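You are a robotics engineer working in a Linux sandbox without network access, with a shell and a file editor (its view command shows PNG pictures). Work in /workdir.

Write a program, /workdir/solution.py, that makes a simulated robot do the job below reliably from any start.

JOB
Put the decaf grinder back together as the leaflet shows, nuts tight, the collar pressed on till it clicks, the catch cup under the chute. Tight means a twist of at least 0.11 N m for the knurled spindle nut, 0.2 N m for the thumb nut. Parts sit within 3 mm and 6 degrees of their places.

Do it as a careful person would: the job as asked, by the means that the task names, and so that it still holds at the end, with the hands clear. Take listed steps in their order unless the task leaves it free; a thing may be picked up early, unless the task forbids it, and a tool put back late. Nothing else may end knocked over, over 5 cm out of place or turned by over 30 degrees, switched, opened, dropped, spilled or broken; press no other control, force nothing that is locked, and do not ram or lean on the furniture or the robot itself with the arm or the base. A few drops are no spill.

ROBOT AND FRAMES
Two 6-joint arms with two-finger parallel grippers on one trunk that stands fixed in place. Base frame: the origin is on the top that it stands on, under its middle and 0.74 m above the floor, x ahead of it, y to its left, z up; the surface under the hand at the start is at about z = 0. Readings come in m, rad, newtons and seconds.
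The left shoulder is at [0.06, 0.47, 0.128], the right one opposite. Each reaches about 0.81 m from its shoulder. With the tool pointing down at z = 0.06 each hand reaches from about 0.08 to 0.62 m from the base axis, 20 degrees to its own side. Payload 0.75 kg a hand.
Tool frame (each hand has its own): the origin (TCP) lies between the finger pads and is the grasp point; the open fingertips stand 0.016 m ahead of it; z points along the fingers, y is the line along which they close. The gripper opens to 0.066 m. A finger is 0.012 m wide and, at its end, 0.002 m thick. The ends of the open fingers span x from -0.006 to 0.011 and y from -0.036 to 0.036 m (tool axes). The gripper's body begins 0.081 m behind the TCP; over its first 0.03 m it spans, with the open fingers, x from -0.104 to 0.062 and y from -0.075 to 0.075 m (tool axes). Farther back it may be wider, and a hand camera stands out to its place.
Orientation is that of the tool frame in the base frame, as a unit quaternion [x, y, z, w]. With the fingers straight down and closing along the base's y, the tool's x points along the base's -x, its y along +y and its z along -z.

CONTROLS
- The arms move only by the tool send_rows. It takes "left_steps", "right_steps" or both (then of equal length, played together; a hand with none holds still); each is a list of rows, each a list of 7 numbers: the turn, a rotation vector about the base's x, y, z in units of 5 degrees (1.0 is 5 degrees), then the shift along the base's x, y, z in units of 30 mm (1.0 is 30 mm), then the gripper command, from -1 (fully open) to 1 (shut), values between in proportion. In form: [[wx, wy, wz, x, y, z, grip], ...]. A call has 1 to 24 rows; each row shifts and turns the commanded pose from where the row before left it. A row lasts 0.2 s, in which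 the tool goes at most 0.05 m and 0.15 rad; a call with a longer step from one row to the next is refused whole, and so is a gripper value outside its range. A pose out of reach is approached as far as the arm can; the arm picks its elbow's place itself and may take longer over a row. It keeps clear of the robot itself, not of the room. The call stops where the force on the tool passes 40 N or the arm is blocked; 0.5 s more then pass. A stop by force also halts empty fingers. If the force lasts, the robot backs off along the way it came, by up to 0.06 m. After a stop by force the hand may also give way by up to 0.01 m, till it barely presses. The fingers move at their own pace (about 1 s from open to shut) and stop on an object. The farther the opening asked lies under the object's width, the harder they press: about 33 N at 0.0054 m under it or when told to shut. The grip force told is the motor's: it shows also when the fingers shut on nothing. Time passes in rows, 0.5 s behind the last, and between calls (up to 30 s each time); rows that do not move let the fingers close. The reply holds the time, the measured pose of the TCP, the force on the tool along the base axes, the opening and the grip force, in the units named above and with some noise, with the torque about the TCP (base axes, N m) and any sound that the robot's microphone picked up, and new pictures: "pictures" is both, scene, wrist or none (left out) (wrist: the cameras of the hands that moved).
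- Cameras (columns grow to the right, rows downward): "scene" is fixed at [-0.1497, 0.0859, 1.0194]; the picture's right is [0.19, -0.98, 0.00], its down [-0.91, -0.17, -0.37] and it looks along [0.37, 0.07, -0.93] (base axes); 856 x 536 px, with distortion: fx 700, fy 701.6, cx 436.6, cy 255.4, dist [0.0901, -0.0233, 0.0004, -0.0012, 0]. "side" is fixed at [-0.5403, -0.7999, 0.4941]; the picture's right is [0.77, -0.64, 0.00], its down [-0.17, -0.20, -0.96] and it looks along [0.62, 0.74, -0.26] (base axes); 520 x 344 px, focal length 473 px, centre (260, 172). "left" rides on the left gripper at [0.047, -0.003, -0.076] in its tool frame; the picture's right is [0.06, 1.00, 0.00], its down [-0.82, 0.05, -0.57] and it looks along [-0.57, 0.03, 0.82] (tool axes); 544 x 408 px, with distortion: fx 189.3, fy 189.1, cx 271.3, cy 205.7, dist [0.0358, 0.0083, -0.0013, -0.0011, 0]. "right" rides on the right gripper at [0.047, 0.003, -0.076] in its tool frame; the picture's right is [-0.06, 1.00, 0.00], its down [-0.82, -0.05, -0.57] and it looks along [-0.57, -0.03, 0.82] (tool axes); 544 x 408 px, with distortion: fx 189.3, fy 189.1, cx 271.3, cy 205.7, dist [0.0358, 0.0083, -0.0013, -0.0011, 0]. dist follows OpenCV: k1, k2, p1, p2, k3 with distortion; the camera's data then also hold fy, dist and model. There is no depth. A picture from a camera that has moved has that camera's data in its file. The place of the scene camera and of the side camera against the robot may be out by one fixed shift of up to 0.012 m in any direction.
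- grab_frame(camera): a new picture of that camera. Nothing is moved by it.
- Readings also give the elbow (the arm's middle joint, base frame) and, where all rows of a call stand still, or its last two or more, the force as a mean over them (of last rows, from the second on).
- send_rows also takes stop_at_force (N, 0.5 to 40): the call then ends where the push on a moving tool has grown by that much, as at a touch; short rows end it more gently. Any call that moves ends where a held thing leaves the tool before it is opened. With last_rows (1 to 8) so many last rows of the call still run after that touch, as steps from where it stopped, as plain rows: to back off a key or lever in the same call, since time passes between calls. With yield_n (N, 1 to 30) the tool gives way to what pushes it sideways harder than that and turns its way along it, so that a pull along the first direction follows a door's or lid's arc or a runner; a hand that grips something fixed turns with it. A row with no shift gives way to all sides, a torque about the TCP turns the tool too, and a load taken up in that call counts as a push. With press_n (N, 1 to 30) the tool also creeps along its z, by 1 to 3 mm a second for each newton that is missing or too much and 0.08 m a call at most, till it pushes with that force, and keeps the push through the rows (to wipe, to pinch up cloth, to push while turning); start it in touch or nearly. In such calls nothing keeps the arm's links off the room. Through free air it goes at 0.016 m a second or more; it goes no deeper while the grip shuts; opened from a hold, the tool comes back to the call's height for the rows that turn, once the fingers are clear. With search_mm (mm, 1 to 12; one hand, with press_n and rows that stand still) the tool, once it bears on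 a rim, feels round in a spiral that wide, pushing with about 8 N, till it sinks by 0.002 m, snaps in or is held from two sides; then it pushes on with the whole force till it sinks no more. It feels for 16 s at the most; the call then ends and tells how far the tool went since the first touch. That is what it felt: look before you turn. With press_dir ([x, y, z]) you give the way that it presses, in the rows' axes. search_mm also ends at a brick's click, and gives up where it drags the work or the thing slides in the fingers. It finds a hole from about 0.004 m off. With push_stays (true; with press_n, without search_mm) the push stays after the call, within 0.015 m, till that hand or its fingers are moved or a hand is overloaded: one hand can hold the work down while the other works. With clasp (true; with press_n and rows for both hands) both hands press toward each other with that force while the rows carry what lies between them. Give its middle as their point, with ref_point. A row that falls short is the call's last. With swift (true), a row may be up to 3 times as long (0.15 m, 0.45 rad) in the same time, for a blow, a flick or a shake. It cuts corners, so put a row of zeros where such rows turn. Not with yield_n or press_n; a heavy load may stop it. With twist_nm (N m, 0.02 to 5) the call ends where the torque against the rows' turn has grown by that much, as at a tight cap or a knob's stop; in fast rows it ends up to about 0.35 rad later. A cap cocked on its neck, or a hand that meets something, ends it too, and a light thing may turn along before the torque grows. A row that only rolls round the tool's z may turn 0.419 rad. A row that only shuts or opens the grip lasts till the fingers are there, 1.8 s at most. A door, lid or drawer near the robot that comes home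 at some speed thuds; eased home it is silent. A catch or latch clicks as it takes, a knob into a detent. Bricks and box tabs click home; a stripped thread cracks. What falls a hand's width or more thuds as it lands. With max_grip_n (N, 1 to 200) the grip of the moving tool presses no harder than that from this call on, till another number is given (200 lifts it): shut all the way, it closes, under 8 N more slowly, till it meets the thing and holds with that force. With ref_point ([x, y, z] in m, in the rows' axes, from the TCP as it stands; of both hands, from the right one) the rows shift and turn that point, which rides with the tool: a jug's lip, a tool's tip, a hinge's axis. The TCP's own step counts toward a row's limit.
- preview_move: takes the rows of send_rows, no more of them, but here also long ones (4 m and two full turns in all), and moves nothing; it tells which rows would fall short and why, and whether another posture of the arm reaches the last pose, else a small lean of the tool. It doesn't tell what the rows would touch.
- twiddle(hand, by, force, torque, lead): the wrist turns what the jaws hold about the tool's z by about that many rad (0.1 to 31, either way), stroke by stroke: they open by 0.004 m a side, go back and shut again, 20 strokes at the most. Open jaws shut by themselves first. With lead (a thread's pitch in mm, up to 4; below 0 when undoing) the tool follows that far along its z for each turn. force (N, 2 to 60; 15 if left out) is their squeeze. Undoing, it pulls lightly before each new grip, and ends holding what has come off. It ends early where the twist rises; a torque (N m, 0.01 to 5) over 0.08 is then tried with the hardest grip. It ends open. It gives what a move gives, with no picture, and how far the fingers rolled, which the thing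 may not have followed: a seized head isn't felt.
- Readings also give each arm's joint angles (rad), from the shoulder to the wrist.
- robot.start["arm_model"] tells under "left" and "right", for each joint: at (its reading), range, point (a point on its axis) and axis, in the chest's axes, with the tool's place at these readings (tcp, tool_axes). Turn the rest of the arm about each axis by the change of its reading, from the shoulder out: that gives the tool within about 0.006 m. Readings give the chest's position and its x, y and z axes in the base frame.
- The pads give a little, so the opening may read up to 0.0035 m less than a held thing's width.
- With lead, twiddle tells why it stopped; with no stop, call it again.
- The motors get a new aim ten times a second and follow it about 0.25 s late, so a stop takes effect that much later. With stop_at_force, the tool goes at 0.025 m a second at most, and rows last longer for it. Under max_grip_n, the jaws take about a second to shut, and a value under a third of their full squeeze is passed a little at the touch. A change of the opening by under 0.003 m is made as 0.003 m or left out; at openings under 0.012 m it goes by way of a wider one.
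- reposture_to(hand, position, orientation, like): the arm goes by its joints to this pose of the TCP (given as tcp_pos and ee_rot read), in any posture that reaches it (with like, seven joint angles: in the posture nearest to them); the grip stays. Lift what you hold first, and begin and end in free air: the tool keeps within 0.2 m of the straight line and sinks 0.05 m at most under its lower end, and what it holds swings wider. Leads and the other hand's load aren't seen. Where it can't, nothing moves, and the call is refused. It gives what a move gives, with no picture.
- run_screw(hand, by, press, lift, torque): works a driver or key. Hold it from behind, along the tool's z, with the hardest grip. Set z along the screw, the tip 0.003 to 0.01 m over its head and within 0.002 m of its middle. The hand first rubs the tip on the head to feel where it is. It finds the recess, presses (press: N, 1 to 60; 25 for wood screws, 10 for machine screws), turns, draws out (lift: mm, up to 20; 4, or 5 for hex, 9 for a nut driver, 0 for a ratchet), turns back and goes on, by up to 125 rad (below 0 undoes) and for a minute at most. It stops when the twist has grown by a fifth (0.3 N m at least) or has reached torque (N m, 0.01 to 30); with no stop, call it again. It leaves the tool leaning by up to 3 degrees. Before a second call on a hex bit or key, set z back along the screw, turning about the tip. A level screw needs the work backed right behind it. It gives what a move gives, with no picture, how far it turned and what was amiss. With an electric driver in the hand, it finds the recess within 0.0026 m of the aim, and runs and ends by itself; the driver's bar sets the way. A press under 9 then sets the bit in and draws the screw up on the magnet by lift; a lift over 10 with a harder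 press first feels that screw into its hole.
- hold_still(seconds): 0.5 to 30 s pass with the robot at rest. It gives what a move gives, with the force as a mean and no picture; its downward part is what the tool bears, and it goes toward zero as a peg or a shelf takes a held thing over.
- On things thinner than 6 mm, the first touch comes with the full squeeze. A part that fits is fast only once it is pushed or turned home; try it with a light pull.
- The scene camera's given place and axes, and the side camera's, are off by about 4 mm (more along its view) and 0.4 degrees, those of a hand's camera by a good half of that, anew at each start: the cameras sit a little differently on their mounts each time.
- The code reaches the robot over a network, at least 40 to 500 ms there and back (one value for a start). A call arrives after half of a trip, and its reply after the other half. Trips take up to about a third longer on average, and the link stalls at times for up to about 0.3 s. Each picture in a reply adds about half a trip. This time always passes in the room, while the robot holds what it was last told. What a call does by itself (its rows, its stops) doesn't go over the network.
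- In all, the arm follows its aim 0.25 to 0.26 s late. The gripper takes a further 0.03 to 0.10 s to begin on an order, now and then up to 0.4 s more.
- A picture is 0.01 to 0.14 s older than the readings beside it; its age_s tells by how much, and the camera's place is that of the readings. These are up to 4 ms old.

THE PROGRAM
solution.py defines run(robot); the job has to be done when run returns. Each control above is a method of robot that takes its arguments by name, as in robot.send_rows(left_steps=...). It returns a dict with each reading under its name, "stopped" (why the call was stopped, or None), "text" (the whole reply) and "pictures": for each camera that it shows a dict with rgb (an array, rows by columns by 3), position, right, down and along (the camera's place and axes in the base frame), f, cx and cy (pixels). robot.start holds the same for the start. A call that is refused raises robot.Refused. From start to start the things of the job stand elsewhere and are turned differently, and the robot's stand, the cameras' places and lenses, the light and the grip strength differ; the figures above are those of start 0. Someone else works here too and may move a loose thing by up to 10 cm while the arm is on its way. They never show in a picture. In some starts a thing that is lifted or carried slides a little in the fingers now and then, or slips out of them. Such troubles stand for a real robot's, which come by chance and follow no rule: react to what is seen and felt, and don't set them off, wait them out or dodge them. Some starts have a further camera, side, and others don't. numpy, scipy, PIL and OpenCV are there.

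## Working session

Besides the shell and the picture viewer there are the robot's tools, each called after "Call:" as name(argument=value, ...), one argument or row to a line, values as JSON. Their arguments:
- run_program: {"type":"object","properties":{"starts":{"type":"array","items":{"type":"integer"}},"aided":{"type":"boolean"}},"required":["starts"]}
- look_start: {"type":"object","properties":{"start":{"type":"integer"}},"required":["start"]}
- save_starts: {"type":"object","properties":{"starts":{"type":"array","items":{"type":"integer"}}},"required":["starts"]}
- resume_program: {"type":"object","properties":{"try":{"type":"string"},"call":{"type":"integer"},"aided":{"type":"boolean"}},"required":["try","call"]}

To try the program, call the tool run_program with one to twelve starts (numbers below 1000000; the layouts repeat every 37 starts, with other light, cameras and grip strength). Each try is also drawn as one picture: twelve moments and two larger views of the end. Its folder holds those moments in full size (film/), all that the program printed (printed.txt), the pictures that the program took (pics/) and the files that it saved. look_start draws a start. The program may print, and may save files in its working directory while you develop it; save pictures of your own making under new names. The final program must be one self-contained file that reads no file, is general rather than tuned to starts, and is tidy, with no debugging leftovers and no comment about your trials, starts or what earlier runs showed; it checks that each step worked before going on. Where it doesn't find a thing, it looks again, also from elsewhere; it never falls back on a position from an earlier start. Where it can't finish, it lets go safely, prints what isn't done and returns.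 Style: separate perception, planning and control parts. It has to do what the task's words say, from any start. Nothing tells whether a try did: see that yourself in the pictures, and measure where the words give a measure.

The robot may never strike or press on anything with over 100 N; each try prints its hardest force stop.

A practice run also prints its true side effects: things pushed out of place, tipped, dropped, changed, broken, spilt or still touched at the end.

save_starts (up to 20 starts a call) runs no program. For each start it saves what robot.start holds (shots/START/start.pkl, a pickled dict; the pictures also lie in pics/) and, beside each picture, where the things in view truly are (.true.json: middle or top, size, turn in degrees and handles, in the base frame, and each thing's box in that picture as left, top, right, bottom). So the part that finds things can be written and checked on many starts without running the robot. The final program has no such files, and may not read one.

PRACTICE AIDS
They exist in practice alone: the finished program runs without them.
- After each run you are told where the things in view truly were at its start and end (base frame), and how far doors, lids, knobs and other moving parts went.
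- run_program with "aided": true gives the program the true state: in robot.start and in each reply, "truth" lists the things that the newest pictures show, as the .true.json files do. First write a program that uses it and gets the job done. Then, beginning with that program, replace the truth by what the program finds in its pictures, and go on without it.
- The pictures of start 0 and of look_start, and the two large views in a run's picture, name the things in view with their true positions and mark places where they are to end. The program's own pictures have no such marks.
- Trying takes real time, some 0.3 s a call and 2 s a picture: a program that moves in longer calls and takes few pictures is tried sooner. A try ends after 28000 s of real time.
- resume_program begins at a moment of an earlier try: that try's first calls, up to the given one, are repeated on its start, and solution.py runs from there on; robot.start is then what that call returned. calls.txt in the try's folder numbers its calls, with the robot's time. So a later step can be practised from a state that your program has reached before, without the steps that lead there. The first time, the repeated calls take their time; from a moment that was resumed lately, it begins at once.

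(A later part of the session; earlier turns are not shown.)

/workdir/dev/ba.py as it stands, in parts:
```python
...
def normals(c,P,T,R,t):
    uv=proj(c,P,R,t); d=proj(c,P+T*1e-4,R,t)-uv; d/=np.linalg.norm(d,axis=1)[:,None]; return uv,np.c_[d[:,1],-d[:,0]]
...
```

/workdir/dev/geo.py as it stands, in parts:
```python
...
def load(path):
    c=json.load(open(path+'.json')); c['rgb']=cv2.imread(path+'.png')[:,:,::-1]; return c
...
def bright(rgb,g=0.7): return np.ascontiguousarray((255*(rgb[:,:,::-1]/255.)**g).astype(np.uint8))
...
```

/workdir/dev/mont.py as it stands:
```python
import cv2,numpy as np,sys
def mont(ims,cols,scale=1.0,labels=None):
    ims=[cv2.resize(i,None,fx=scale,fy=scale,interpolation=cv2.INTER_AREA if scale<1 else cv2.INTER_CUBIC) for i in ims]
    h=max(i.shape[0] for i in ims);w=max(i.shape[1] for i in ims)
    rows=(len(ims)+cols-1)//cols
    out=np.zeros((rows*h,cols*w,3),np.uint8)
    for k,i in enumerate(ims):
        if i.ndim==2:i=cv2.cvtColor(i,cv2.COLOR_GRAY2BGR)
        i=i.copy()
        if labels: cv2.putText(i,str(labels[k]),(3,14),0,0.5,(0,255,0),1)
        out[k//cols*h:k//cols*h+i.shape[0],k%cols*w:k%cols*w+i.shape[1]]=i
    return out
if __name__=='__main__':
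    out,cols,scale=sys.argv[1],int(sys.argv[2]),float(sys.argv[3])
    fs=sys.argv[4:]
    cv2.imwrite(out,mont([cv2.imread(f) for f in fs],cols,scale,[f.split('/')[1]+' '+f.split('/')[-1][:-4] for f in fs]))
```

View /workdir/dev/v/a.png

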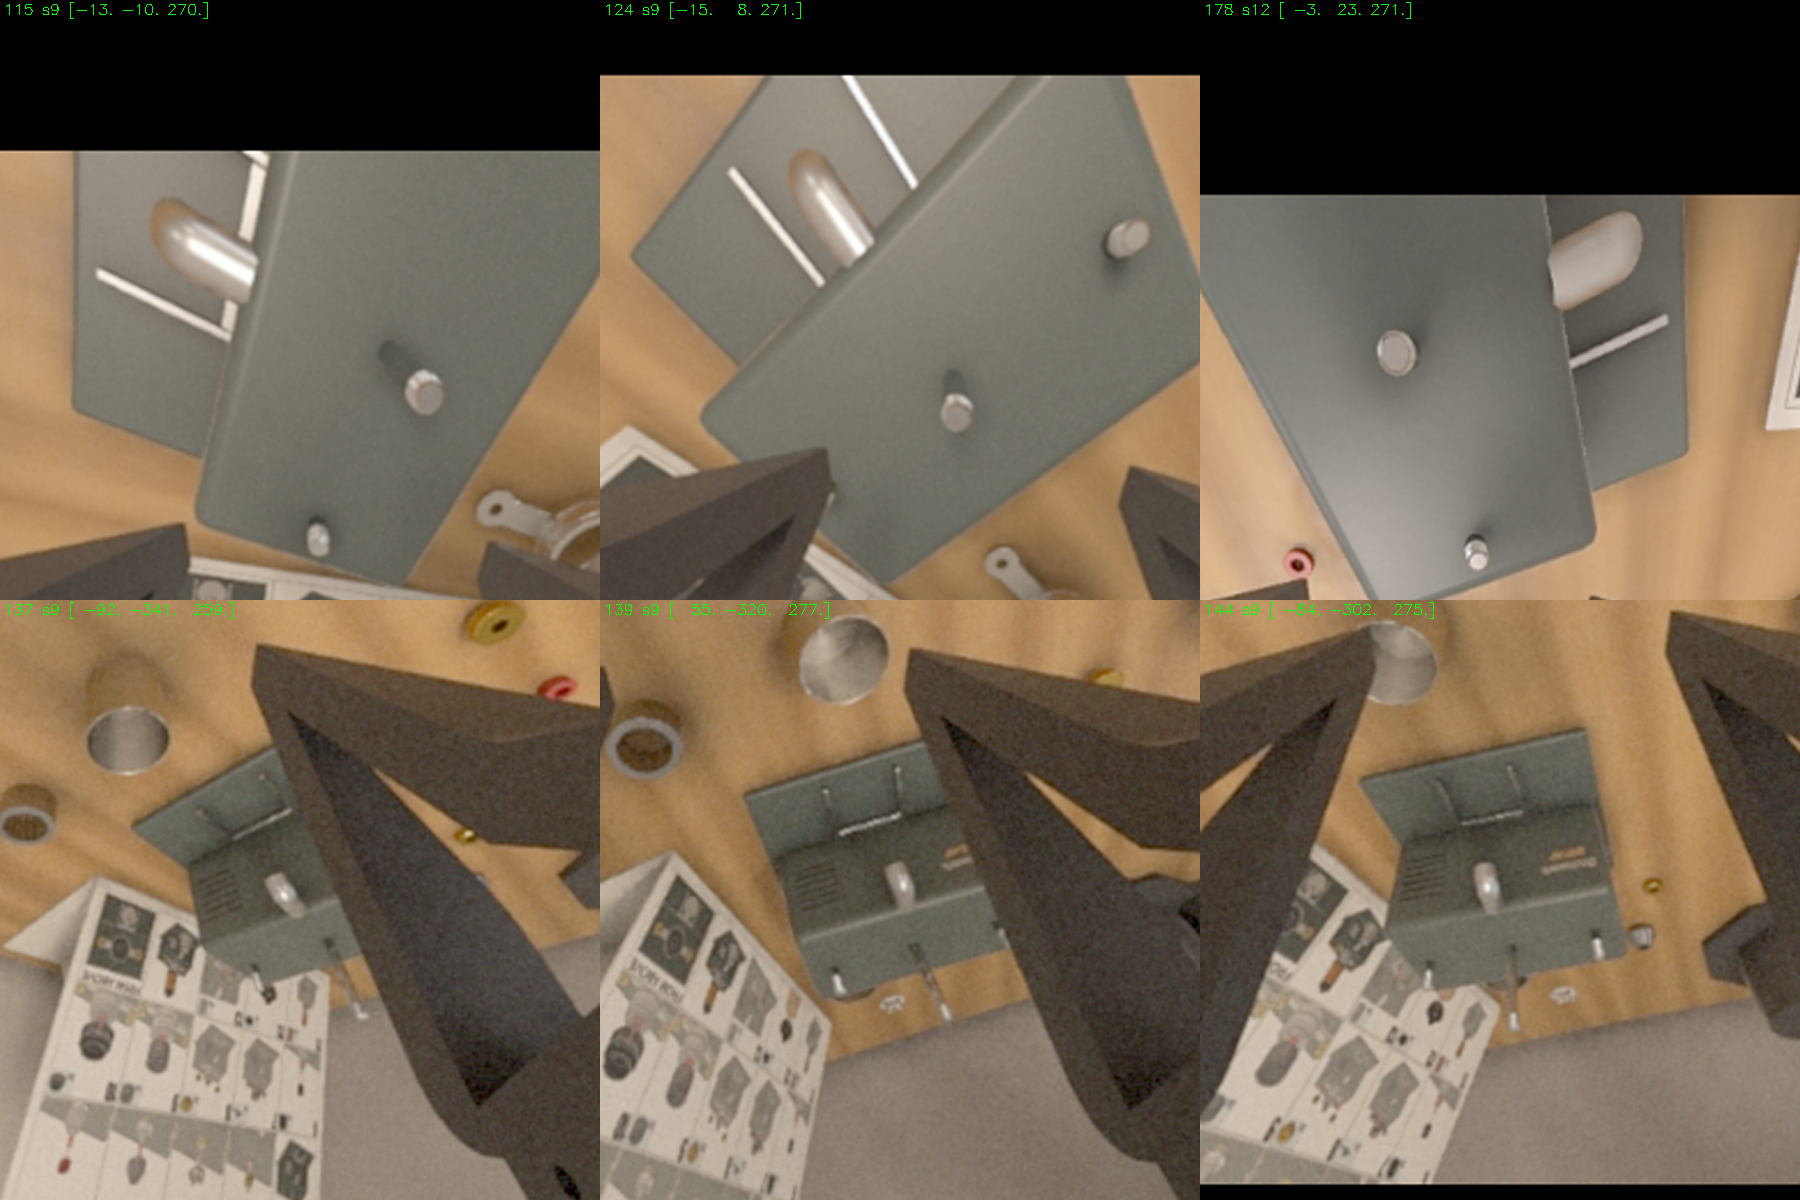

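```bash
mkdir -p /workdir/src; cd /workdir/src; cat > a_geometry.py <<'E'
"""Put the decaf grinder back together as its leaflet shows.

The file has six parts: geometry, the models of robot and grinder, perception, planning, control, and the job.
Lengths are in metres and poses are 4 x 4 matrices. A twist is a turn (rotation vector) followed by a shift.
"""
from dataclasses import dataclass
from itertools import product

import cv2
import numpy as np
from scipy.optimize import linear_sum_assignment
from scipy.spatial import ConvexHull
from scipy.spatial.transform import Rotation

MM = 0.001


# ======================================================================================================================
# Geometry
# ======================================================================================================================

def pose(turn=(0, 0, 0), shift=(0, 0, 0)):
    matrix = np.eye(4)
    matrix[:3, :3] = cv2.Rodrigues(np.array(turn, float))[0]
    matrix[:3, 3] = shift
    return matrix


def upright(x=0.0, y=0.0, z=0.0, yaw=0.0):
    return pose((0, 0, yaw), (x, y, z))


def twisted(twist):
    return pose(twist[:3], twist[3:])


def inverse(matrix):
    result = np.eye(4)
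    result[:3, :3] = matrix[:3, :3].T
    result[:3, 3] = -matrix[:3, :3].T @ matrix[:3, 3]
    return result


def carry(matrix, points):
    return np.asarray(points, float) @ matrix[:3, :3].T + matrix[:3, 3]


def turn_of(rotation):
    return Rotation.from_matrix(rotation[:3, :3]).as_rotvec()


def twist_between(first, second):
    """The twist, in the axes of the first pose, that leads to the second."""
    step = inverse(first) @ second
    return np.r_[turn_of(step), step[:3, 3]]


def adjoint(matrix):
    """Maps small twists in the axes of a pose to twists in the axes of its parent."""
    result = np.zeros((6, 6))
    result[:3, :3] = result[3:, 3:] = matrix[:3, :3]
    result[3:, :3] = np.cross(matrix[:3, 3], matrix[:3, :3].T).T
    return result


def lifted(matrix, height):
    return upright(z=height) @ matrix


def heading(vector):
    return np.arctan2(vector[1], vector[0])


def wrapped(angle, period=2 * np.pi):
    return (angle + period / 2) % period - period / 2


def gap(first, second):
    """Distance between two places, seen from above."""
    return np.hypot(first[0] - second[0], first[1] - second[1])


def circle(radius, z=0.0, count=12, centre=(0.0, 0.0)):
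    angles = np.arange(count) * 2 * np.pi / count
    return np.c_[centre[0] + radius * np.cos(angles), centre[1] + radius * np.sin(angles), np.full(count, z)]


def corners(low, high):
    return np.array(list(product(*zip(low, high))), float)


class Solid:
    """A convex body, given by its corners."""

    def __init__(self, points, margin=0.0):
        self.points = np.asarray(points, float)
        planes = np.unique(ConvexHull(self.points).equations.round(7), axis=0)
        self.normals, self.offsets = planes[:, :3], planes[:, 3] - margin

    def hides(self, eye, points):
        """Which of the points the eye cannot see past this body."""
        start = self.normals @ eye + self.offsets
        slope = (points - eye) @ self.normals.T
        crossing = -start / np.where(np.abs(slope) < 1e-12, 1e-12, slope)
        enters = np.where(slope < 0, crossing, 0).max(axis=1)
        leaves = np.where(slope >= 0, crossing, 1).min(axis=1)
        return enters < np.minimum(leaves, 1) - 1e-3
E
cat > b_robot.py <<'E'


# ======================================================================================================================
# Model of the robot
# ======================================================================================================================

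SIDES = ("left", "right")
MIRROR = {"left": -1.0, "right": 1.0}
SHOULDER = {"left": np.array([0.06, 0.47, 0.128]), "right": np.array([0.06, -0.47, 0.128])}
UPPER_ARM, FOREARM, HAND = np.array([0.05955, 0.0, 0.3]), 0.3, 0.1997
JOINTS_LOW = np.array([-2.9, -1.6, 0.42, -2.6, 0.25, -2.95])
JOINTS_HIGH = np.array([2.9, 1.16, 2.7, 2.6, 2.14, 2.95])
FULL_OPENING = 0.066
FINGERTIP = 17.3 * MM
FINGER = np.array([[8.42, 0.45, 17.3], [-1.38, -0.02, 16.06], [19.32, 26.3, -38.91], [-26.78, 7.06, -53.72],
                   [-1.4, 2.0, 16.0], [8.4, 2.2, 17.3], [-27.0, 28.0, -54.0], [21.0, 42.0, -60.0],
                   [-28.0, 42.0, -78.0], [21.0, 42.0, -78.0], [-28.0, 8.0, -78.0], [10.0, 12.0, -78.0]]) * MM
FINGER_SOLID = Solid(FINGER, margin=1.2 * MM)


def camera_mount(side):
    """Where a hand's camera is meant to sit in the tool frame."""
    roll = np.radians(90 + 3.46 * MIRROR[side])
    return pose((0, 0, roll), (47.0 * MM, 2.82 * MM * MIRROR[side], -76.0 * MM)) @ pose((np.radians(-35.13), 0, 0))


def finger_poses(opening):
    """The frames of both fingers in the tool frame; the second is mirrored."""
    return [np.diag([1.0, sign, 1.0, 1.0]) @ upright(y=opening / 2) for sign in (1, -1)]


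def links(side, joints):
    """The frame of each joint of an arm, and last the tool's."""
    mirror = MIRROR[side]
    steps = [((0, 0, mirror * joints[0]), SHOULDER[side]), ((0, joints[1], 0), (0, 0, 0)),
             ((0, joints[2], 0), UPPER_ARM), ((0, 0, mirror * joints[3]), (0, 0, FOREARM)),
             ((0, joints[4], 0), (0, 0, 0)), ((0, 0, mirror * joints[5]), (0, 0, 0)), ((0, 0, 0), (0, 0, HAND))]
    frames = [np.eye(4)]
    for turn, shift in steps:
        frames.append(frames[-1] @ pose(turn, shift))
    return frames[1:]


def forward(side, joints):
    return links(side, joints)[-1]


def joint_twists(side, joints):
    """The tool's pose, and the twist in its own axes that each joint gives it."""
    *frames, tool = links(side, joints)
    axes = np.array([frame[:3, 1] if k in (1, 2, 4) else MIRROR[side] * frame[:3, 2] for k, frame in enumerate(frames)])
    shifts = np.cross(axes, [tool[:3, 3] - frame[:3, 3] for frame in frames])
    return tool, np.vstack([(axes @ tool[:3, :3]).T, (shifts @ tool[:3, :3]).T])


def backward(side, tool):
    """The joint angles, elbow up, that give a tool pose; the arm is stretched where it is too short."""
    wrist = tool[:3, 3] - HAND * tool[:3, 2] - SHOULDER[side]
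    upper, kink = np.linalg.norm(UPPER_ARM), np.arctan2(UPPER_ARM[0], UPPER_ARM[2])
    bend = np.arccos(np.clip((wrist @ wrist - upper ** 2 - FOREARM ** 2) / (2 * upper * FOREARM), -1, 1))
    lean = np.arctan2(np.hypot(*wrist[:2]), wrist[2]) - np.arctan2(FOREARM * np.sin(bend), upper + FOREARM * np.cos(bend))
    hand = (pose((0, 0, heading(wrist))) @ pose((0, lean + bend, 0)))[:3, :3].T @ tool[:3, :3]
    mirror = MIRROR[side]
    return np.array([mirror * heading(wrist), lean - kink, bend + kink, mirror * np.arctan2(hand[1, 2], hand[0, 2]),
                     np.arccos(np.clip(hand[2, 2], -1, 1)), mirror * np.arctan2(hand[2, 1], -hand[2, 0])])


def joint_room(joints):
    """How far the nearest joint is from the end of its useful range."""
    return min((joints - JOINTS_LOW).min(), (JOINTS_HIGH - joints).min())


def pointing_down(place, yaw=0.0, tilt=0.0):
    """A tool pose. The camera looks along the heading yaw; tilt swings the fingers forward that way."""
    return pose((0, 0, yaw), place) @ pose((0, np.pi - tilt, 0))
E
cat > c_grinder.py <<'E'


# ======================================================================================================================
# Model of the grinder
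# ======================================================================================================================

def rim(radius, z, centre=(0.0, 0.0)):
    """Points and tangents of a level circle; a negative radius gives the edge of a hole."""
    points = circle(abs(radius), z, int(np.clip(abs(radius) / (0.35 * MM), 16, 56)), centre)
    tangents = np.cross([0, 0, 1], points - [*centre, z]) / radius
    return points, tangents


def line(start, end, count):
    start, end = np.array(start, float), np.array(end, float)
    points = start + ((np.arange(count) + 0.5) / count)[:, None] * (end - start)
    return points, np.tile((end - start) / np.linalg.norm(end - start), (count, 1))


def strip(start, end, width, count):
    """Both long edges of a level strip."""
    start, end = np.array(start, float), np.array(end, float)
    across = np.cross(end - start, [0, 0, 1]) * width / 2 / np.linalg.norm(end - start)
    return joined([line(start + across, end + across, count), line(end - across, start - across, count)])


def joined(edges):
    return tuple(np.concatenate(column) for column in zip(*edges))


def chosen(edges, keep):
    return edges[0][keep], edges[1][keep]


def box_outline(low, high, rounding, eye, axes):
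    """Those edges of a rounded box, along the given axes, that stand against the background for this eye."""
    low, high = np.array(low) + rounding, np.array(high) - rounding
    edges = [(np.zeros((0, 3)), np.zeros((0, 3)))]
    for axis, first, second in product(axes, (-1, 1), (-1, 1)):
        across, signs = [(axis + 1) % 3, (axis + 2) % 3], np.array([first, second])
        start = low.copy()
        start[across] = np.where(signs > 0, high[across], low[across])
        toward = (eye - start)[across] * signs
        options = wrapped(heading(toward) + np.array([-1, 1]) * np.arccos(min(1, rounding / np.hypot(*toward))))
        angle = options[np.abs(options - np.pi / 4).argmin()]
        if 0.1 < angle < np.pi / 2 - 0.1:
            outward = np.zeros(3)
            outward[across] = signs * [np.cos(angle), np.sin(angle)]
            ends = [start + rounding * outward, start + rounding * outward + np.eye(3)[axis] * (high - low)[axis]]
            order = 1 if np.cross(ends[1] - ends[0], eye - start) @ outward > 0 else -1
            edges.append(line(*ends[::order], max(4, int((high - low)[axis] / (8 * MM)))))
    return joined(edges)


class Motor:
    """The motor in its own frame: the origin lies under the middle of the plate, and the chute points along -y."""
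    plate = np.array([[-95.0, -91.0, 0.0], [95.0, 91.0, 12.0]]) * MM
    body = np.array([[-87.7, -14.0, 0.0], [87.7, 85.9, 100.2]]) * MM
    plate_rounding, body_rounding = 5.0 * MM, 8.9 * MM
    spindle = np.array([0.0, 36.0, 155.0]) * MM
    stud = np.array([66.0, 36.0, 120.0]) * MM
    spindle_tip, stud_tip = 3.5 * MM, 3.5 * MM
    rail_end = np.array([30.0, -73.0, 20.0]) * MM
    rail_width = 3.0 * MM
    cup_stop = -17.0 * MM
    chute = np.array([[-10.0, -55.0, 72.0], [10.0, -14.0, 100.0]]) * MM
    blocks = [Solid(corners(*body), 2 * MM), Solid(corners(*chute), 2 * MM)]

    def __init__(self):
        self.bare_posts = [self.spindle, self.stud, self.stud * [-1, 1, 1]]

    def edges(self, eye):
        rails = [strip(end, [end[0], self.cup_stop - 3 * MM, end[2]], self.rail_width, 8)
                 for end in (self.rail_end, self.rail_end * [-1, 1, 1])]
        low = joined([box_outline(*self.plate, self.plate_rounding, eye, (0, 1)), *rails])
        edges = [chosen(low, ~np.any([block.hides(eye, low[0]) for block in self.blocks], axis=0))]
        body = box_outline(*self.body, self.body_rounding, eye, (0, 1, 2))
        behind = body[0] + (body[0] - eye) * ((body[0][:, 2] - self.plate[1, 2]) / (eye[2] - body[0][:, 2]))[:, None]
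        edges.append(chosen(body, (np.abs(behind[:, :2]) > self.plate[1, :2] + 4 * MM).any(axis=1)))
        for post in self.bare_posts:
            tip = rim(self.stud_tip if post[0] else self.spindle_tip, post[2], post[:2])
            edges.append(chosen(tip, (tip[0] - post) @ (eye - post) < 0.06 * self.stud_tip * np.linalg.norm(eye - post)))
        return joined(edges)


class Fingers:
    """The edges of both fingers that the hand's own camera sees against the room."""

    def __init__(self, opening):
        tip, heel, front, back = FINGER[:4]
        one = joined([line(tip + 0.03 * (front - tip), tip + 0.7 * (front - tip), 16),
                      line(heel + 0.15 * (tip - heel), heel + 0.85 * (tip - heel), 6),
                      line(heel + 0.8 * (back - heel), heel + 0.03 * (back - heel), 16)])
        self.outline = joined([(carry(frame, one[0]), one[1] @ frame[:3, :3] * frame[1, 1])
                               for frame in finger_poses(opening)])

    def edges(self, _eye):
        return self.outline


@dataclass(eq=False)
class Kind:
    """A kind of loose part, standing upright on its own origin. Lengths are given in millimetres."""
    name: str
    radius: float
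    height: float
    rims: tuple
    width: float
    tip: float

    def __post_init__(self):
        for field in ("radius", "height", "width", "tip"):
            setattr(self, field, getattr(self, field) * MM)
        self.outline = joined([rim(radius * MM, z * MM) for radius, z in self.rims])
        self.solid = Solid(np.r_[circle(self.radius), circle(self.radius, self.height)], 1.5 * MM)

    def edges(self, _eye):
        return self.outline


class Housing(Kind):
    def edges(self, eye):
        ears = joined([edge for sign in (-1, 1) for edge in (
            rim(-4.2 * MM, 8.2 * MM, (sign * Motor.stud[0], 0)),
            strip((sign * 33 * MM, 0, 8.2 * MM), (sign * 54 * MM, 0, 8.2 * MM), 20 * MM, 6))])
        return joined([self.outline, chosen(ears, ~self.solid.hides(eye, ears[0]))])


class Sweeper(Kind):
    def edges(self, eye):
        return joined([self.outline, *[strip(end * [0.5, 0.5, 1], end, 2 * MM, 6) for end in circle(17 * MM, 8.5 * MM, 4)]])


BEARING = Kind("brass bearing", 10.5, 8, ((10.45, 8), (-4.16, 8)), 21, 1.5)
SWEEPER = Sweeper("sweeper", 17.4, 9, ((17.4, 2.7), (-4.1, 9)), 35, 1.0)
CONE = Kind("cone burr", 17.3, 20, ((8.94, 20), (-4.19, 20)), 34, 1.0)
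BUSH = Kind("red bush", 8.8, 9, ((8.76, 9), (-4.11, 9)), 17.6, 1.5)
SPINDLE_NUT = Kind("knurled spindle nut", 10.3, 12, ((10.26, 12), (-3.98, 12)), 20.5, 2.5)
HOUSING = Housing("burr housing", 28.9, 34, ((28.89, 34), (-24.93, 34)), 57.5, 16)
THUMB_NUT = Kind("thumb nut", 12.7, 14, ((12.6, 14), (-3.84, 14)), 25.3, 3.5)
RING = Kind("ring burr", 24.2, 28, ((24.12, 28), (-18.22, 28)), 48.3, 18)
COLLAR = Kind("grind collar", 32.4, 30, ((32.32, 19.4), (26.5, 30), (-20.18, 30)), 53, 21)
HOPPER = Kind("bean hopper", 29, 75, ((28.98, 75), (-26.15, 75)), 58, 55)
LID = Kind("knobbed lid", 28.8, 28, ((28.76, 10.56),), 20, 14)
CUP = Kind("catch cup", 26, 58, ((24.7, 58),), 52, 35)
KINDS = (BEARING, SWEEPER, CONE, BUSH, SPINDLE_NUT, HOUSING, THUMB_NUT, RING, COLLAR, HOPPER, LID, CUP)
E
cat > d_fit.py <<'E'


# ======================================================================================================================
# Perception: pictures, and models fitted to their edges
# ======================================================================================================================

def sample(image, pixels):
    flat = pixels.reshape(len(pixels), -1, 2).astype(np.float32)
    values = cv2.remap(image, flat, None, cv2.INTER_LINEAR, borderMode=cv2.BORDER_REPLICATE)
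    return values.reshape(pixels.shape[:-1] + image.shape[2:])


class View:
    """One picture. Points are given in the camera's frame: right, down and along."""

    def __init__(self, picture, rig, posture):
        self.rig, self.posture = rig, posture
        self.image = cv2.GaussianBlur(np.asarray(picture["rgb"], np.float32), (0, 0), 0.6)
        self.focal = np.array([picture["f"], picture.get("fy", picture["f"])])
        self.centre = np.array([picture["cx"], picture["cy"]])
        self.distortion = picture.get("dist", (0.0,) * 5)
        self.size = np.array(self.image.shape[1::-1])
        self.screens = []
        self._grain = {}

    @property
    def camera(self):
        return self.rig.camera(self.posture)[0]

    def project(self, points):
        depth = np.maximum(points[..., 2], 1e-3)
        x, y = np.clip(points[..., 0] / depth, -3, 3), np.clip(points[..., 1] / depth, -3, 3)
        k1, k2, p1, p2, k3 = self.distortion
        square = x * x + y * y
        radial = 1 + square * (k1 + square * (k2 + square * k3))
        return self.centre + self.focal * np.stack([x * radial + 2 * p1 * x * y + p2 * (square + 2 * x * x),
                                                    y * radial + p1 * (square + 2 * y * y) + 2 * p2 * x * y], axis=-1)

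    def frames(self, pixels, border=4):
        return ((pixels > border) & (pixels < self.size - 1 - border)).all(axis=-1)

    def shows(self, points):
        """Which points lie in the picture and behind none of its screens (solids, with their poses)."""
        shown = self.frames(self.project(points)) & (points[:, 2] > 0.02)
        for solid, place in self.screens:
            local = inverse(place)
            shown &= ~solid.hides(local[:3, 3], carry(local, points))
        return shown

    def grain(self, blur):
        """The direction of the edges round each pixel, as a vector at the doubled angle."""
        if not self._grain:
            right, down = (cv2.Sobel(self.image, cv2.CV_32F, k, 1 - k, scale=1 / 8) for k in (1, 0))
            xx, yy, xy = (right * right).sum(2), (down * down).sum(2), (right * down).sum(2)
            strength = np.sqrt(xx + yy) + 1e-3
            self._grain[0] = np.dstack([xx - yy, 2 * xy]) / (strength * (strength + 14))[..., None]
        if blur not in self._grain:
            self._grain[blur] = cv2.GaussianBlur(self._grain[0], (0, 0), blur)
        return self._grain[blur]

    def nearest_edges(self, pixels, normals, reach):
        """The offset along each normal to the strongest edge near by, and a weight for it."""
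        steps = np.arange(-reach - 1, reach + 1.01, 0.25)
        lines = pixels[:, None] + steps[None, :, None] * normals[:, None]
        along = normals[:, None, ::-1] * [-0.7, 0.7]
        profile = sum(sample(self.image, lines + k * along) for k in (-1, 0, 1)) / 3
        contrast, steps = np.linalg.norm(profile[:, 6:] - profile[:, :-6], axis=2), steps[3:-3]
        peaks = np.zeros_like(contrast)
        peaks[:, 1:-1] = (contrast[:, 1:-1] >= contrast[:, 2:]) & (contrast[:, 1:-1] > contrast[:, :-2])
        best = (contrast * peaks * np.exp(-0.5 * (steps / reach) ** 2)).argmax(axis=1).clip(1, len(steps) - 2)
        rows = np.arange(len(best))
        before, top, after = (contrast[rows, best + k] for k in (-1, 0, 1))
        offsets = steps[best] + 0.25 * np.clip(0.5 * (before - after) / np.minimum(before - 2 * top + after, -1e-6), -1, 1)
        return offsets, np.clip((top - 4) / 14, 0, 1) * peaks[rows, best]


class Outline:
    """The visible edge points of a shape at a pose in a view, and how a twist of the shape moves their pixels."""

    def __init__(self, view, shape, place):
        points, tangents = shape.edges(inverse(place)[:3, 3])
        shown = view.shows(carry(place, points))
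        self.share = shown.mean()
        self.points, tangents = points[shown], tangents[shown]
        self.pixels = view.project(carry(place, self.points))
        slopes = np.stack([view.project(carry(place, self.points + 1e-5 * axis)) - self.pixels for axis in np.eye(3)], 2) / 1e-5
        along = np.einsum("nij,nj->ni", slopes, tangents)
        self.normals = along[:, ::-1] * [-1, 1] / np.linalg.norm(along, axis=1, keepdims=True)
        self.motion = np.concatenate([np.cross(self.points[:, None], slopes), slopes], axis=2)
        self.outward_motion = np.einsum("ni,nij->nj", self.normals, self.motion)

    def support(self, view, twists, blur):
        """How well the picture's edges run along the outline after each of the twists."""
        pixels = self.pixels + (twists @ self.motion.reshape(-1, 6).T).reshape(len(twists), -1, 2)
        doubled = np.c_[self.normals[:, 0] ** 2 - self.normals[:, 1] ** 2, 2 * self.normals.prod(axis=1)]
        return sample(view.grain(blur), pixels).reshape(len(twists), -1) @ doubled.ravel() / len(doubled)


@dataclass
class Fit:
    """A shape's pose in the camera's frame, with what the edges alone tell about twists from there."""
    place: np.ndarray
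    quality: float = 0.0
    share: float = 0.0
    information: np.ndarray = None
    pull: np.ndarray = None


def rough_fit(view, shape, guess, root):
    """Searches, on ever finer grids, those directions of doubt that move the outline by more than a pixel."""
    place, span = guess, None
    while True:
        outline = Outline(view, shape, place)
        if len(outline.points) < 12:
            return place
        if span is None:
            _, sizes, ways = np.linalg.svd(outline.outward_motion @ root / np.sqrt(len(outline.points)), full_matrices=False)
            span, ways = 3.2 * sizes, ways @ root.T / np.maximum(sizes, 1e-6)[:, None]
        step = 0.7
        while np.prod(2 * np.floor(span / step) + 1) > 6000:
            step *= 1.1
        grid = np.array(list(product(*[np.arange(-count, count + 1) * step for count in np.floor(span / step)])))
        place = place @ twisted(grid[outline.support(view, grid @ ways, round(0.8 * step, 1)).argmax()] @ ways)
        if step < 0.9:
            return place
        span = np.minimum(span, 1.8 * step)


def fit_shape(view, shape, guess, doubt):
    """Fits a shape's edges, from a guess of its pose and the covariance of a twist from that guess."""
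    place = rough_fit(view, shape, guess, np.linalg.cholesky(doubt))
    prior = np.zeros((7, 7))
    prior[:6, :6], prior[6, 6] = np.linalg.inv(doubt), 0.15 ** -2
    swell = 0.0
    for reach in (3.0, 2.0, 1.5, 1.5):
        outline = Outline(view, shape, place)
        if len(outline.points) < 12:
            return Fit(guess)
        offsets, trust = view.nearest_edges(outline.pixels, outline.normals, reach)
        slopes = np.c_[outline.outward_motion, np.ones(len(offsets))]
        so_far, step = np.r_[twist_between(guess, place), 0.0], np.r_[np.zeros(6), swell]
        for _ in range(4):
            misses = offsets - slopes @ step
            weights = trust / (1 + (4 * misses / reach) ** 2) / (0.2 * reach) ** 2
            normal = slopes.T @ (slopes * weights[:, None])
            step = np.linalg.solve(normal + prior, slopes.T @ (weights * offsets) - prior @ so_far)
        place, swell = place @ twisted(step[:6]), step[6]
    misses = offsets - slopes @ step
    pull = slopes.T @ (weights * misses) - prior[6] * swell
    shared = normal[:6, 6] / (normal[6, 6] + prior[6, 6])
    return Fit(place, np.mean(trust * (np.abs(misses) < 0.7)), outline.share,
               normal[:6, :6] - np.outer(shared, normal[6, :6]), pull[:6] - shared * pull[6])
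E
cat > e_survey.py <<'E'


# ======================================================================================================================
# Perception: where the hands, cameras and things truly are
# ======================================================================================================================

class Unknowns:
    """Some numbers that the survey estimates, with a first guess and its standard deviations."""

    def __init__(self, guess, spread):
        self.guess, self.spread = np.array(guess, float), np.array(spread, float)
        self.value = self.guess.copy()


class ArmRig(Unknowns):
    """How an arm differs from its readings: joint offsets, a twist of its foot, and a twist of its camera."""

    def __init__(self, side):
        super().__init__(np.zeros(18), [0.015, 0.012, 0.015, 0.04, 0.04, 0.04, 0.006, 0.006, 0.001, 0.005, 0.005, 0.005,
                                        0.004, 0.004, 0.004, 0.0025, 0.0025, 0.0025])
        self.side = side

    def _foot(self):
        return pose(shift=SHOULDER[self.side]) @ twisted(self.value[6:12]) @ pose(shift=-SHOULDER[self.side])

    def mount(self):
        return camera_mount(self.side) @ twisted(self.value[12:])

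    def tool(self, joints):
        """The true tool pose at these readings."""
        return self._foot() @ forward(self.side, joints + self.value[:6])

    def joints(self, tool):
        """The readings at which the tool truly has this pose."""
        return backward(self.side, inverse(self._foot()) @ tool) - self.value[:6]

    def camera(self, joints):
        """The true camera pose, and the twist in its own axes that each unknown gives it."""
        tool, twists = joint_twists(self.side, joints + self.value[:6])
        mount = self.mount()
        from_foot = adjoint(inverse(tool @ mount) @ pose(shift=SHOULDER[self.side]))
        return self._foot() @ tool @ mount, np.c_[adjoint(inverse(mount)) @ twists, from_foot, np.eye(6)]


class FixedRig(Unknowns):
    """How a fixed camera differs from its given pose."""

    def __init__(self):
        super().__init__(np.zeros(6), [0.008] * 3 + [0.008] * 3)

    def camera(self, given):
        return given @ twisted(self.value), np.eye(6)


class Spot(Unknowns):
    """Where a thing stands on the table: x, y and yaw."""

    def __init__(self, x, y, yaw=0.0, spread=0.012, yaw_spread=0.06):
        super().__init__([x, y, yaw], [spread, spread, yaw_spread])

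    def pose(self):
        return upright(*self.value[:2], yaw=self.value[2])

    def slopes(self):
        slopes = np.zeros((6, 3))
        slopes[3:5, :2], slopes[2, 2] = self.pose()[:2, :2].T, 1.0
        return slopes


class Survey:
    """Robust least squares over everything that the cameras have measured."""
    JITTER = np.diag(np.square([0.0012] * 3 + [0.0002, 0.0002, 0.0004]))

    def __init__(self):
        self.sightings = []
        self.columns, self.covariance = {}, np.zeros((0, 0))

    def _enrol(self, unknowns):
        if unknowns not in self.columns:
            start = len(self.covariance)
            self.columns[unknowns] = slice(start, start + len(unknowns.value))
            self.covariance = np.pad(self.covariance, (0, len(unknowns.value)))
            self.covariance[start:, start:] = np.diag(unknowns.spread ** 2)

    def _expect(self, rig, posture, spot):
        """The pose of a spot (or, for None, of the tool) in a camera's frame, and its slopes to all unknowns."""
        slopes = np.zeros((6, len(self.covariance)))
        if spot is None:
            place, camera_slopes = inverse(rig.mount()), np.eye(6, 18, 12)
        else:
            camera, camera_slopes = rig.camera(posture)
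            place = inverse(camera) @ spot.pose()
            slopes[:, self.columns[spot]] = spot.slopes()
        slopes[:, self.columns[rig]] = -adjoint(inverse(place)) @ camera_slopes
        return place, slopes

    def _jitter(self, place):
        into_shape = adjoint(inverse(place))
        return into_shape @ self.JITTER @ into_shape.T

    def measure(self, view, shape, spot):
        """Fits a shape where the survey expects it."""
        for unknowns in (view.rig, spot):
            if unknowns is not None:
                self._enrol(unknowns)
        place, slopes = self._expect(view.rig, view.posture, spot)
        return fit_shape(view, shape, place, slopes @ self.covariance @ slopes.T + self._jitter(place))

    def add(self, view, spot, fit):
        kept = np.linalg.inv(np.eye(6) + fit.information @ self._jitter(fit.place))
        information, pull = kept @ fit.information, kept @ fit.pull
        seen = np.linalg.solve(information + np.eye(6), pull)
        self.sightings.append((view.rig, view.posture, spot, fit.place, information, seen))
        self.solve()

    def solve(self):
        used = {unknowns for sighting in self.sightings for unknowns in (sighting[0], sighting[2])}
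        self.columns, self.covariance = {}, np.zeros((0, 0))
        for unknowns in [item for sighting in self.sightings for item in (sighting[0], sighting[2]) if item in used - {None}]:
            self._enrol(unknowns)
        prior = 1 / np.diag(self.covariance)
        for turn in range(4):
            normal = np.diag(prior)
            pull = prior * np.concatenate([unknowns.guess - unknowns.value for unknowns in self.columns])
            for age, (rig, posture, spot, measured, information, seen) in enumerate(self.sightings[::-1]):
                place, slopes = self._expect(rig, posture, spot)
                miss = seen - twist_between(measured, place)
                weight = 1.0 if age == turn == 0 else 1 / (1 + miss @ information @ miss / 25)
                normal += weight * slopes.T @ information @ slopes
                pull += weight * slopes.T @ information @ miss
            self.covariance = np.linalg.inv(normal)
            step = self.covariance @ pull
            for unknowns, columns in self.columns.items():
                unknowns.value += step[columns]
E
cat > /workdir/dev/lib.py <<'E'
"""dev: loads the source parts into one namespace + helpers"""
import glob,pickle,json,time,sys
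sys.path.insert(0,'/workdir/dev')
for f in sorted(glob.glob('/workdir/src/[a-y]_*.py')): exec(compile(open(f).read(),f,'exec'))
from mont import mont
from geo import bright,zoom,things
np.set_printoptions(precision=2,suppress=True,linewidth=200)
BYNAME={k.name:k for k in KINDS}
def given(c):
    T=np.eye(4);R=np.array([c['right'],c['down'],c['along']],float).T;u,_,v=np.linalg.svd(R);T[:3,:3]=u@v;T[:3,3]=c['position'];return T
def oldview(r,rig):
    h=r['hand'];T=given(r['pic'])@inverse(camera_mount(h));T[:3,3]=r['read'][h+'_tcp_pos']
    v=View(r['pic'],rig,backward(h,T));v.opening=r['read'][h+'_opening'];v.rgb=r['pic']['rgb'];return v
def screen(v): v.screens=[(FINGER_SOLID,inverse(v.rig.mount())@f) for f in finger_poses(v.opening)]
def dots(v,items,k=2,g=0.6):
    im=cv2.resize(bright(v.rgb,g),None,fx=k,fy=k,interpolation=cv2.INTER_CUBIC)
    for it in items:
        px=it if isinstance(it,np.ndarray) else Outline(v,*it).pixels
        for u in px: cv2.circle(im,tuple(np.round(((u+.5)*k-.5)*8).astype(int)),7,(0,255,0),-1,cv2.LINE_AA,3)
    return im
E
cat > /workdir/dev/t13.py <<'E'
from lib import *
V,TH,p=pickle.load(open('V2.pkl','rb'))
ims=[]
for s in (0,9,12,32):
    S=Survey();m=[t for t in TH[s] if 'motor' in t['name']][0]
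    spot=Spot(m['centre'][0]+.006,m['centre'][1]-.005,np.radians(m['yaw']+2));M=Motor()
    for h in SIDES:
        rig=ArmRig(h);out=[];t0=time.time()
        D=[r for r in V if r['start']==s and r['hand']==h and r['tag']=='motor']
        if not D: continue
        for i,r in enumerate(D[:12]):
            v=oldview(r,rig)
            if i<2:
                f=S.measure(v,Fingers(v.opening),None);S.add(v,None,f);print('  fingers',round(f.quality,2),rig.value[12:]*1000)
                if i==0 and h=='left':ims.append(dots(v,[(Fingers(v.opening),f.place)]+[v.project(carry(f.place@k,FINGER)) for k in finger_poses(v.opening)],1))
            screen(v)
            f=S.measure(v,M,spot)
            if f.quality>.45:S.add(v,spot,f)
            out.append(f.quality)
            if i in(0,5) and h=='left': ims.append(dots(v,[(M,f.place)],1))
        print(s,h,np.array(out),round(time.time()-t0,1),'\n   ',(rig.value*1000).round(1),(spot.value[:2]-m['centre'][:2])*1000,np.degrees(spot.value[2])-m['yaw'])
cv2.imwrite('v/a.png',mont(ims,3))
E
cd /workdir/dev; python3 t13.py
```

```text
  fingers 1.0 [-0.61  5.22  3.91  1.52  1.63 -0.79]
  fingers 0.97 [-0.46  5.65  4.25  1.5   1.66 -0.78]
0 left [0.66 0.68 0.66 0.62 0.66 0.55 0.6  0.68 0.56 0.57 0.44 0.7 ] 0.9 
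    [ -0.   21.3   5.6 -29.6 -27.6 -25.9 -13.4  31.2   0.    0.2  -1.4  17.3   3.9   3.    3.4   1.9   2.3   0.4] [1.85 1.79] 1.1393208157686985
  fingers 0.96 [ 2.07 -2.32  2.55 -0.66 -0.29 -0.18]
  fingers 0.94 [ 2.33 -2.49  2.44 -0.67 -0.25 -0.23]
0 right [0.75 0.7  0.68 0.66 0.73 0.63 0.54 0.77] 0.8 
    [ 11.    2.5  -1.7 -20.9  -1.3  34.    0.1  22.9   0.    1.2  -0.7   5.7   2.8  -1.7   2.7  -0.7  -0.2  -0.3] [-3.62 -1.17] 0.012770875190611264
  fingers 0.95 [ 1.49  2.8  -0.09 -1.47 -0.65  1.75]
  fingers 0.88 [ 2.47  3.33 -0.04 -1.5  -0.57  1.73]
9 left [0.72 0.69 0.65 0.73 0.93 0.88 0.81 0.71 0.79 0.69 0.75 0.87] 0.8 
    [  3.3 -15.6  -5.2 -57.6 -19.7  65.6  -5.    8.6  -0.   -0.5  -1.   -6.3   3.8   2.3  -0.3  -1.4  -0.4   2. ] [9.34 0.79] 1.2050475730053467
  fingers 0.89 [2.07 0.28 0.19 1.64 0.23 2.35]
  fingers 0.98 [2.09 0.36 0.27 1.63 0.22 2.39]
9 right [0.57 0.62 0.56 0.63 0.66 0.67 0.68 0.63] 0.8 
    [-11.2  -3.2  12.6  42.6   3.4  -8.3  -4.3   4.7  -0.    4.1  -4.3  11.1   2.6   0.2   0.2   1.6   0.2   2.4] [0.51 0.49] 0.16327174967874392
  fingers 0.92 [ 1.14  2.91 -0.51  0.36 -1.87 -5.  ]
  fingers 0.99 [ 0.75  4.21 -0.4   0.24 -1.93 -5.03]
12 left [0.76 0.93 0.63 0.84 0.77 0.82 0.86 0.84 0.74 0.7  0.66 0.62] 1.0 
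    [  3.  -13.8   6.8 -33.2 -22.5 -15.5  13.  -10.9  -0.   -0.5  -1.4  -1.5   1.6   2.1  -0.8   0.3  -1.8  -4.8] [8.95 3.23] 0.623678010823653
  fingers 0.98 [ 1.63 -0.53 -2.28  2.89  1.21 -0.46]
  fingers 0.93 [ 1.65 -0.66 -2.47  2.92  1.2  -0.47]
12 right [0.83 0.76 0.84 0.66 0.67 0.61 0.71 0.59] 0.9 
    [-14.5 -12.3  -9.9  12.8  40.8 -67.8 -17.3  -6.7  -0.1   2.9   0.2  -0.    1.9  -1.4  -2.7   2.9   1.2  -0.5] [5.22 1.2 ] 0.17548219451630587
  fingers 0.91 [-0.35  4.57  0.32 -1.13  1.15  1.27]
  fingers 1.0 [-0.44  5.14  0.22 -1.18  1.14  1.3 ]
32 left [0.74 0.78 0.79 0.77 0.79 0.73 0.82 0.8  0.73 0.71 0.84 0.78] 1.0 
    [  2.3  -1.5  -4.5 -27.6   3.1   3.2  23.8   3.3  -0.    0.6  -1.9   7.6  -0.4   5.3   0.3  -1.2   1.2   1.5] [2.26 6.97] 0.04146927627098762
  fingers 0.89 [-1.49 -5.16  2.82 -0.45  0.74 -0.65]
  fingers 0.93 [-1.22 -4.95  2.81 -0.53  0.79 -0.7 ]
32 right [0.72 0.5  0.58 0.58 0.5  0.55 0.68 0.47] 0.7 
    [ -2.3  -3.1  -0.3   8.2   7.  -14.7  11.1  18.3  -0.    3.8   6.    2.8  -0.9  -4.9   2.8  -0.6   0.8  -0.9] [-5.67 -3.56] -1.1023045896611166
```

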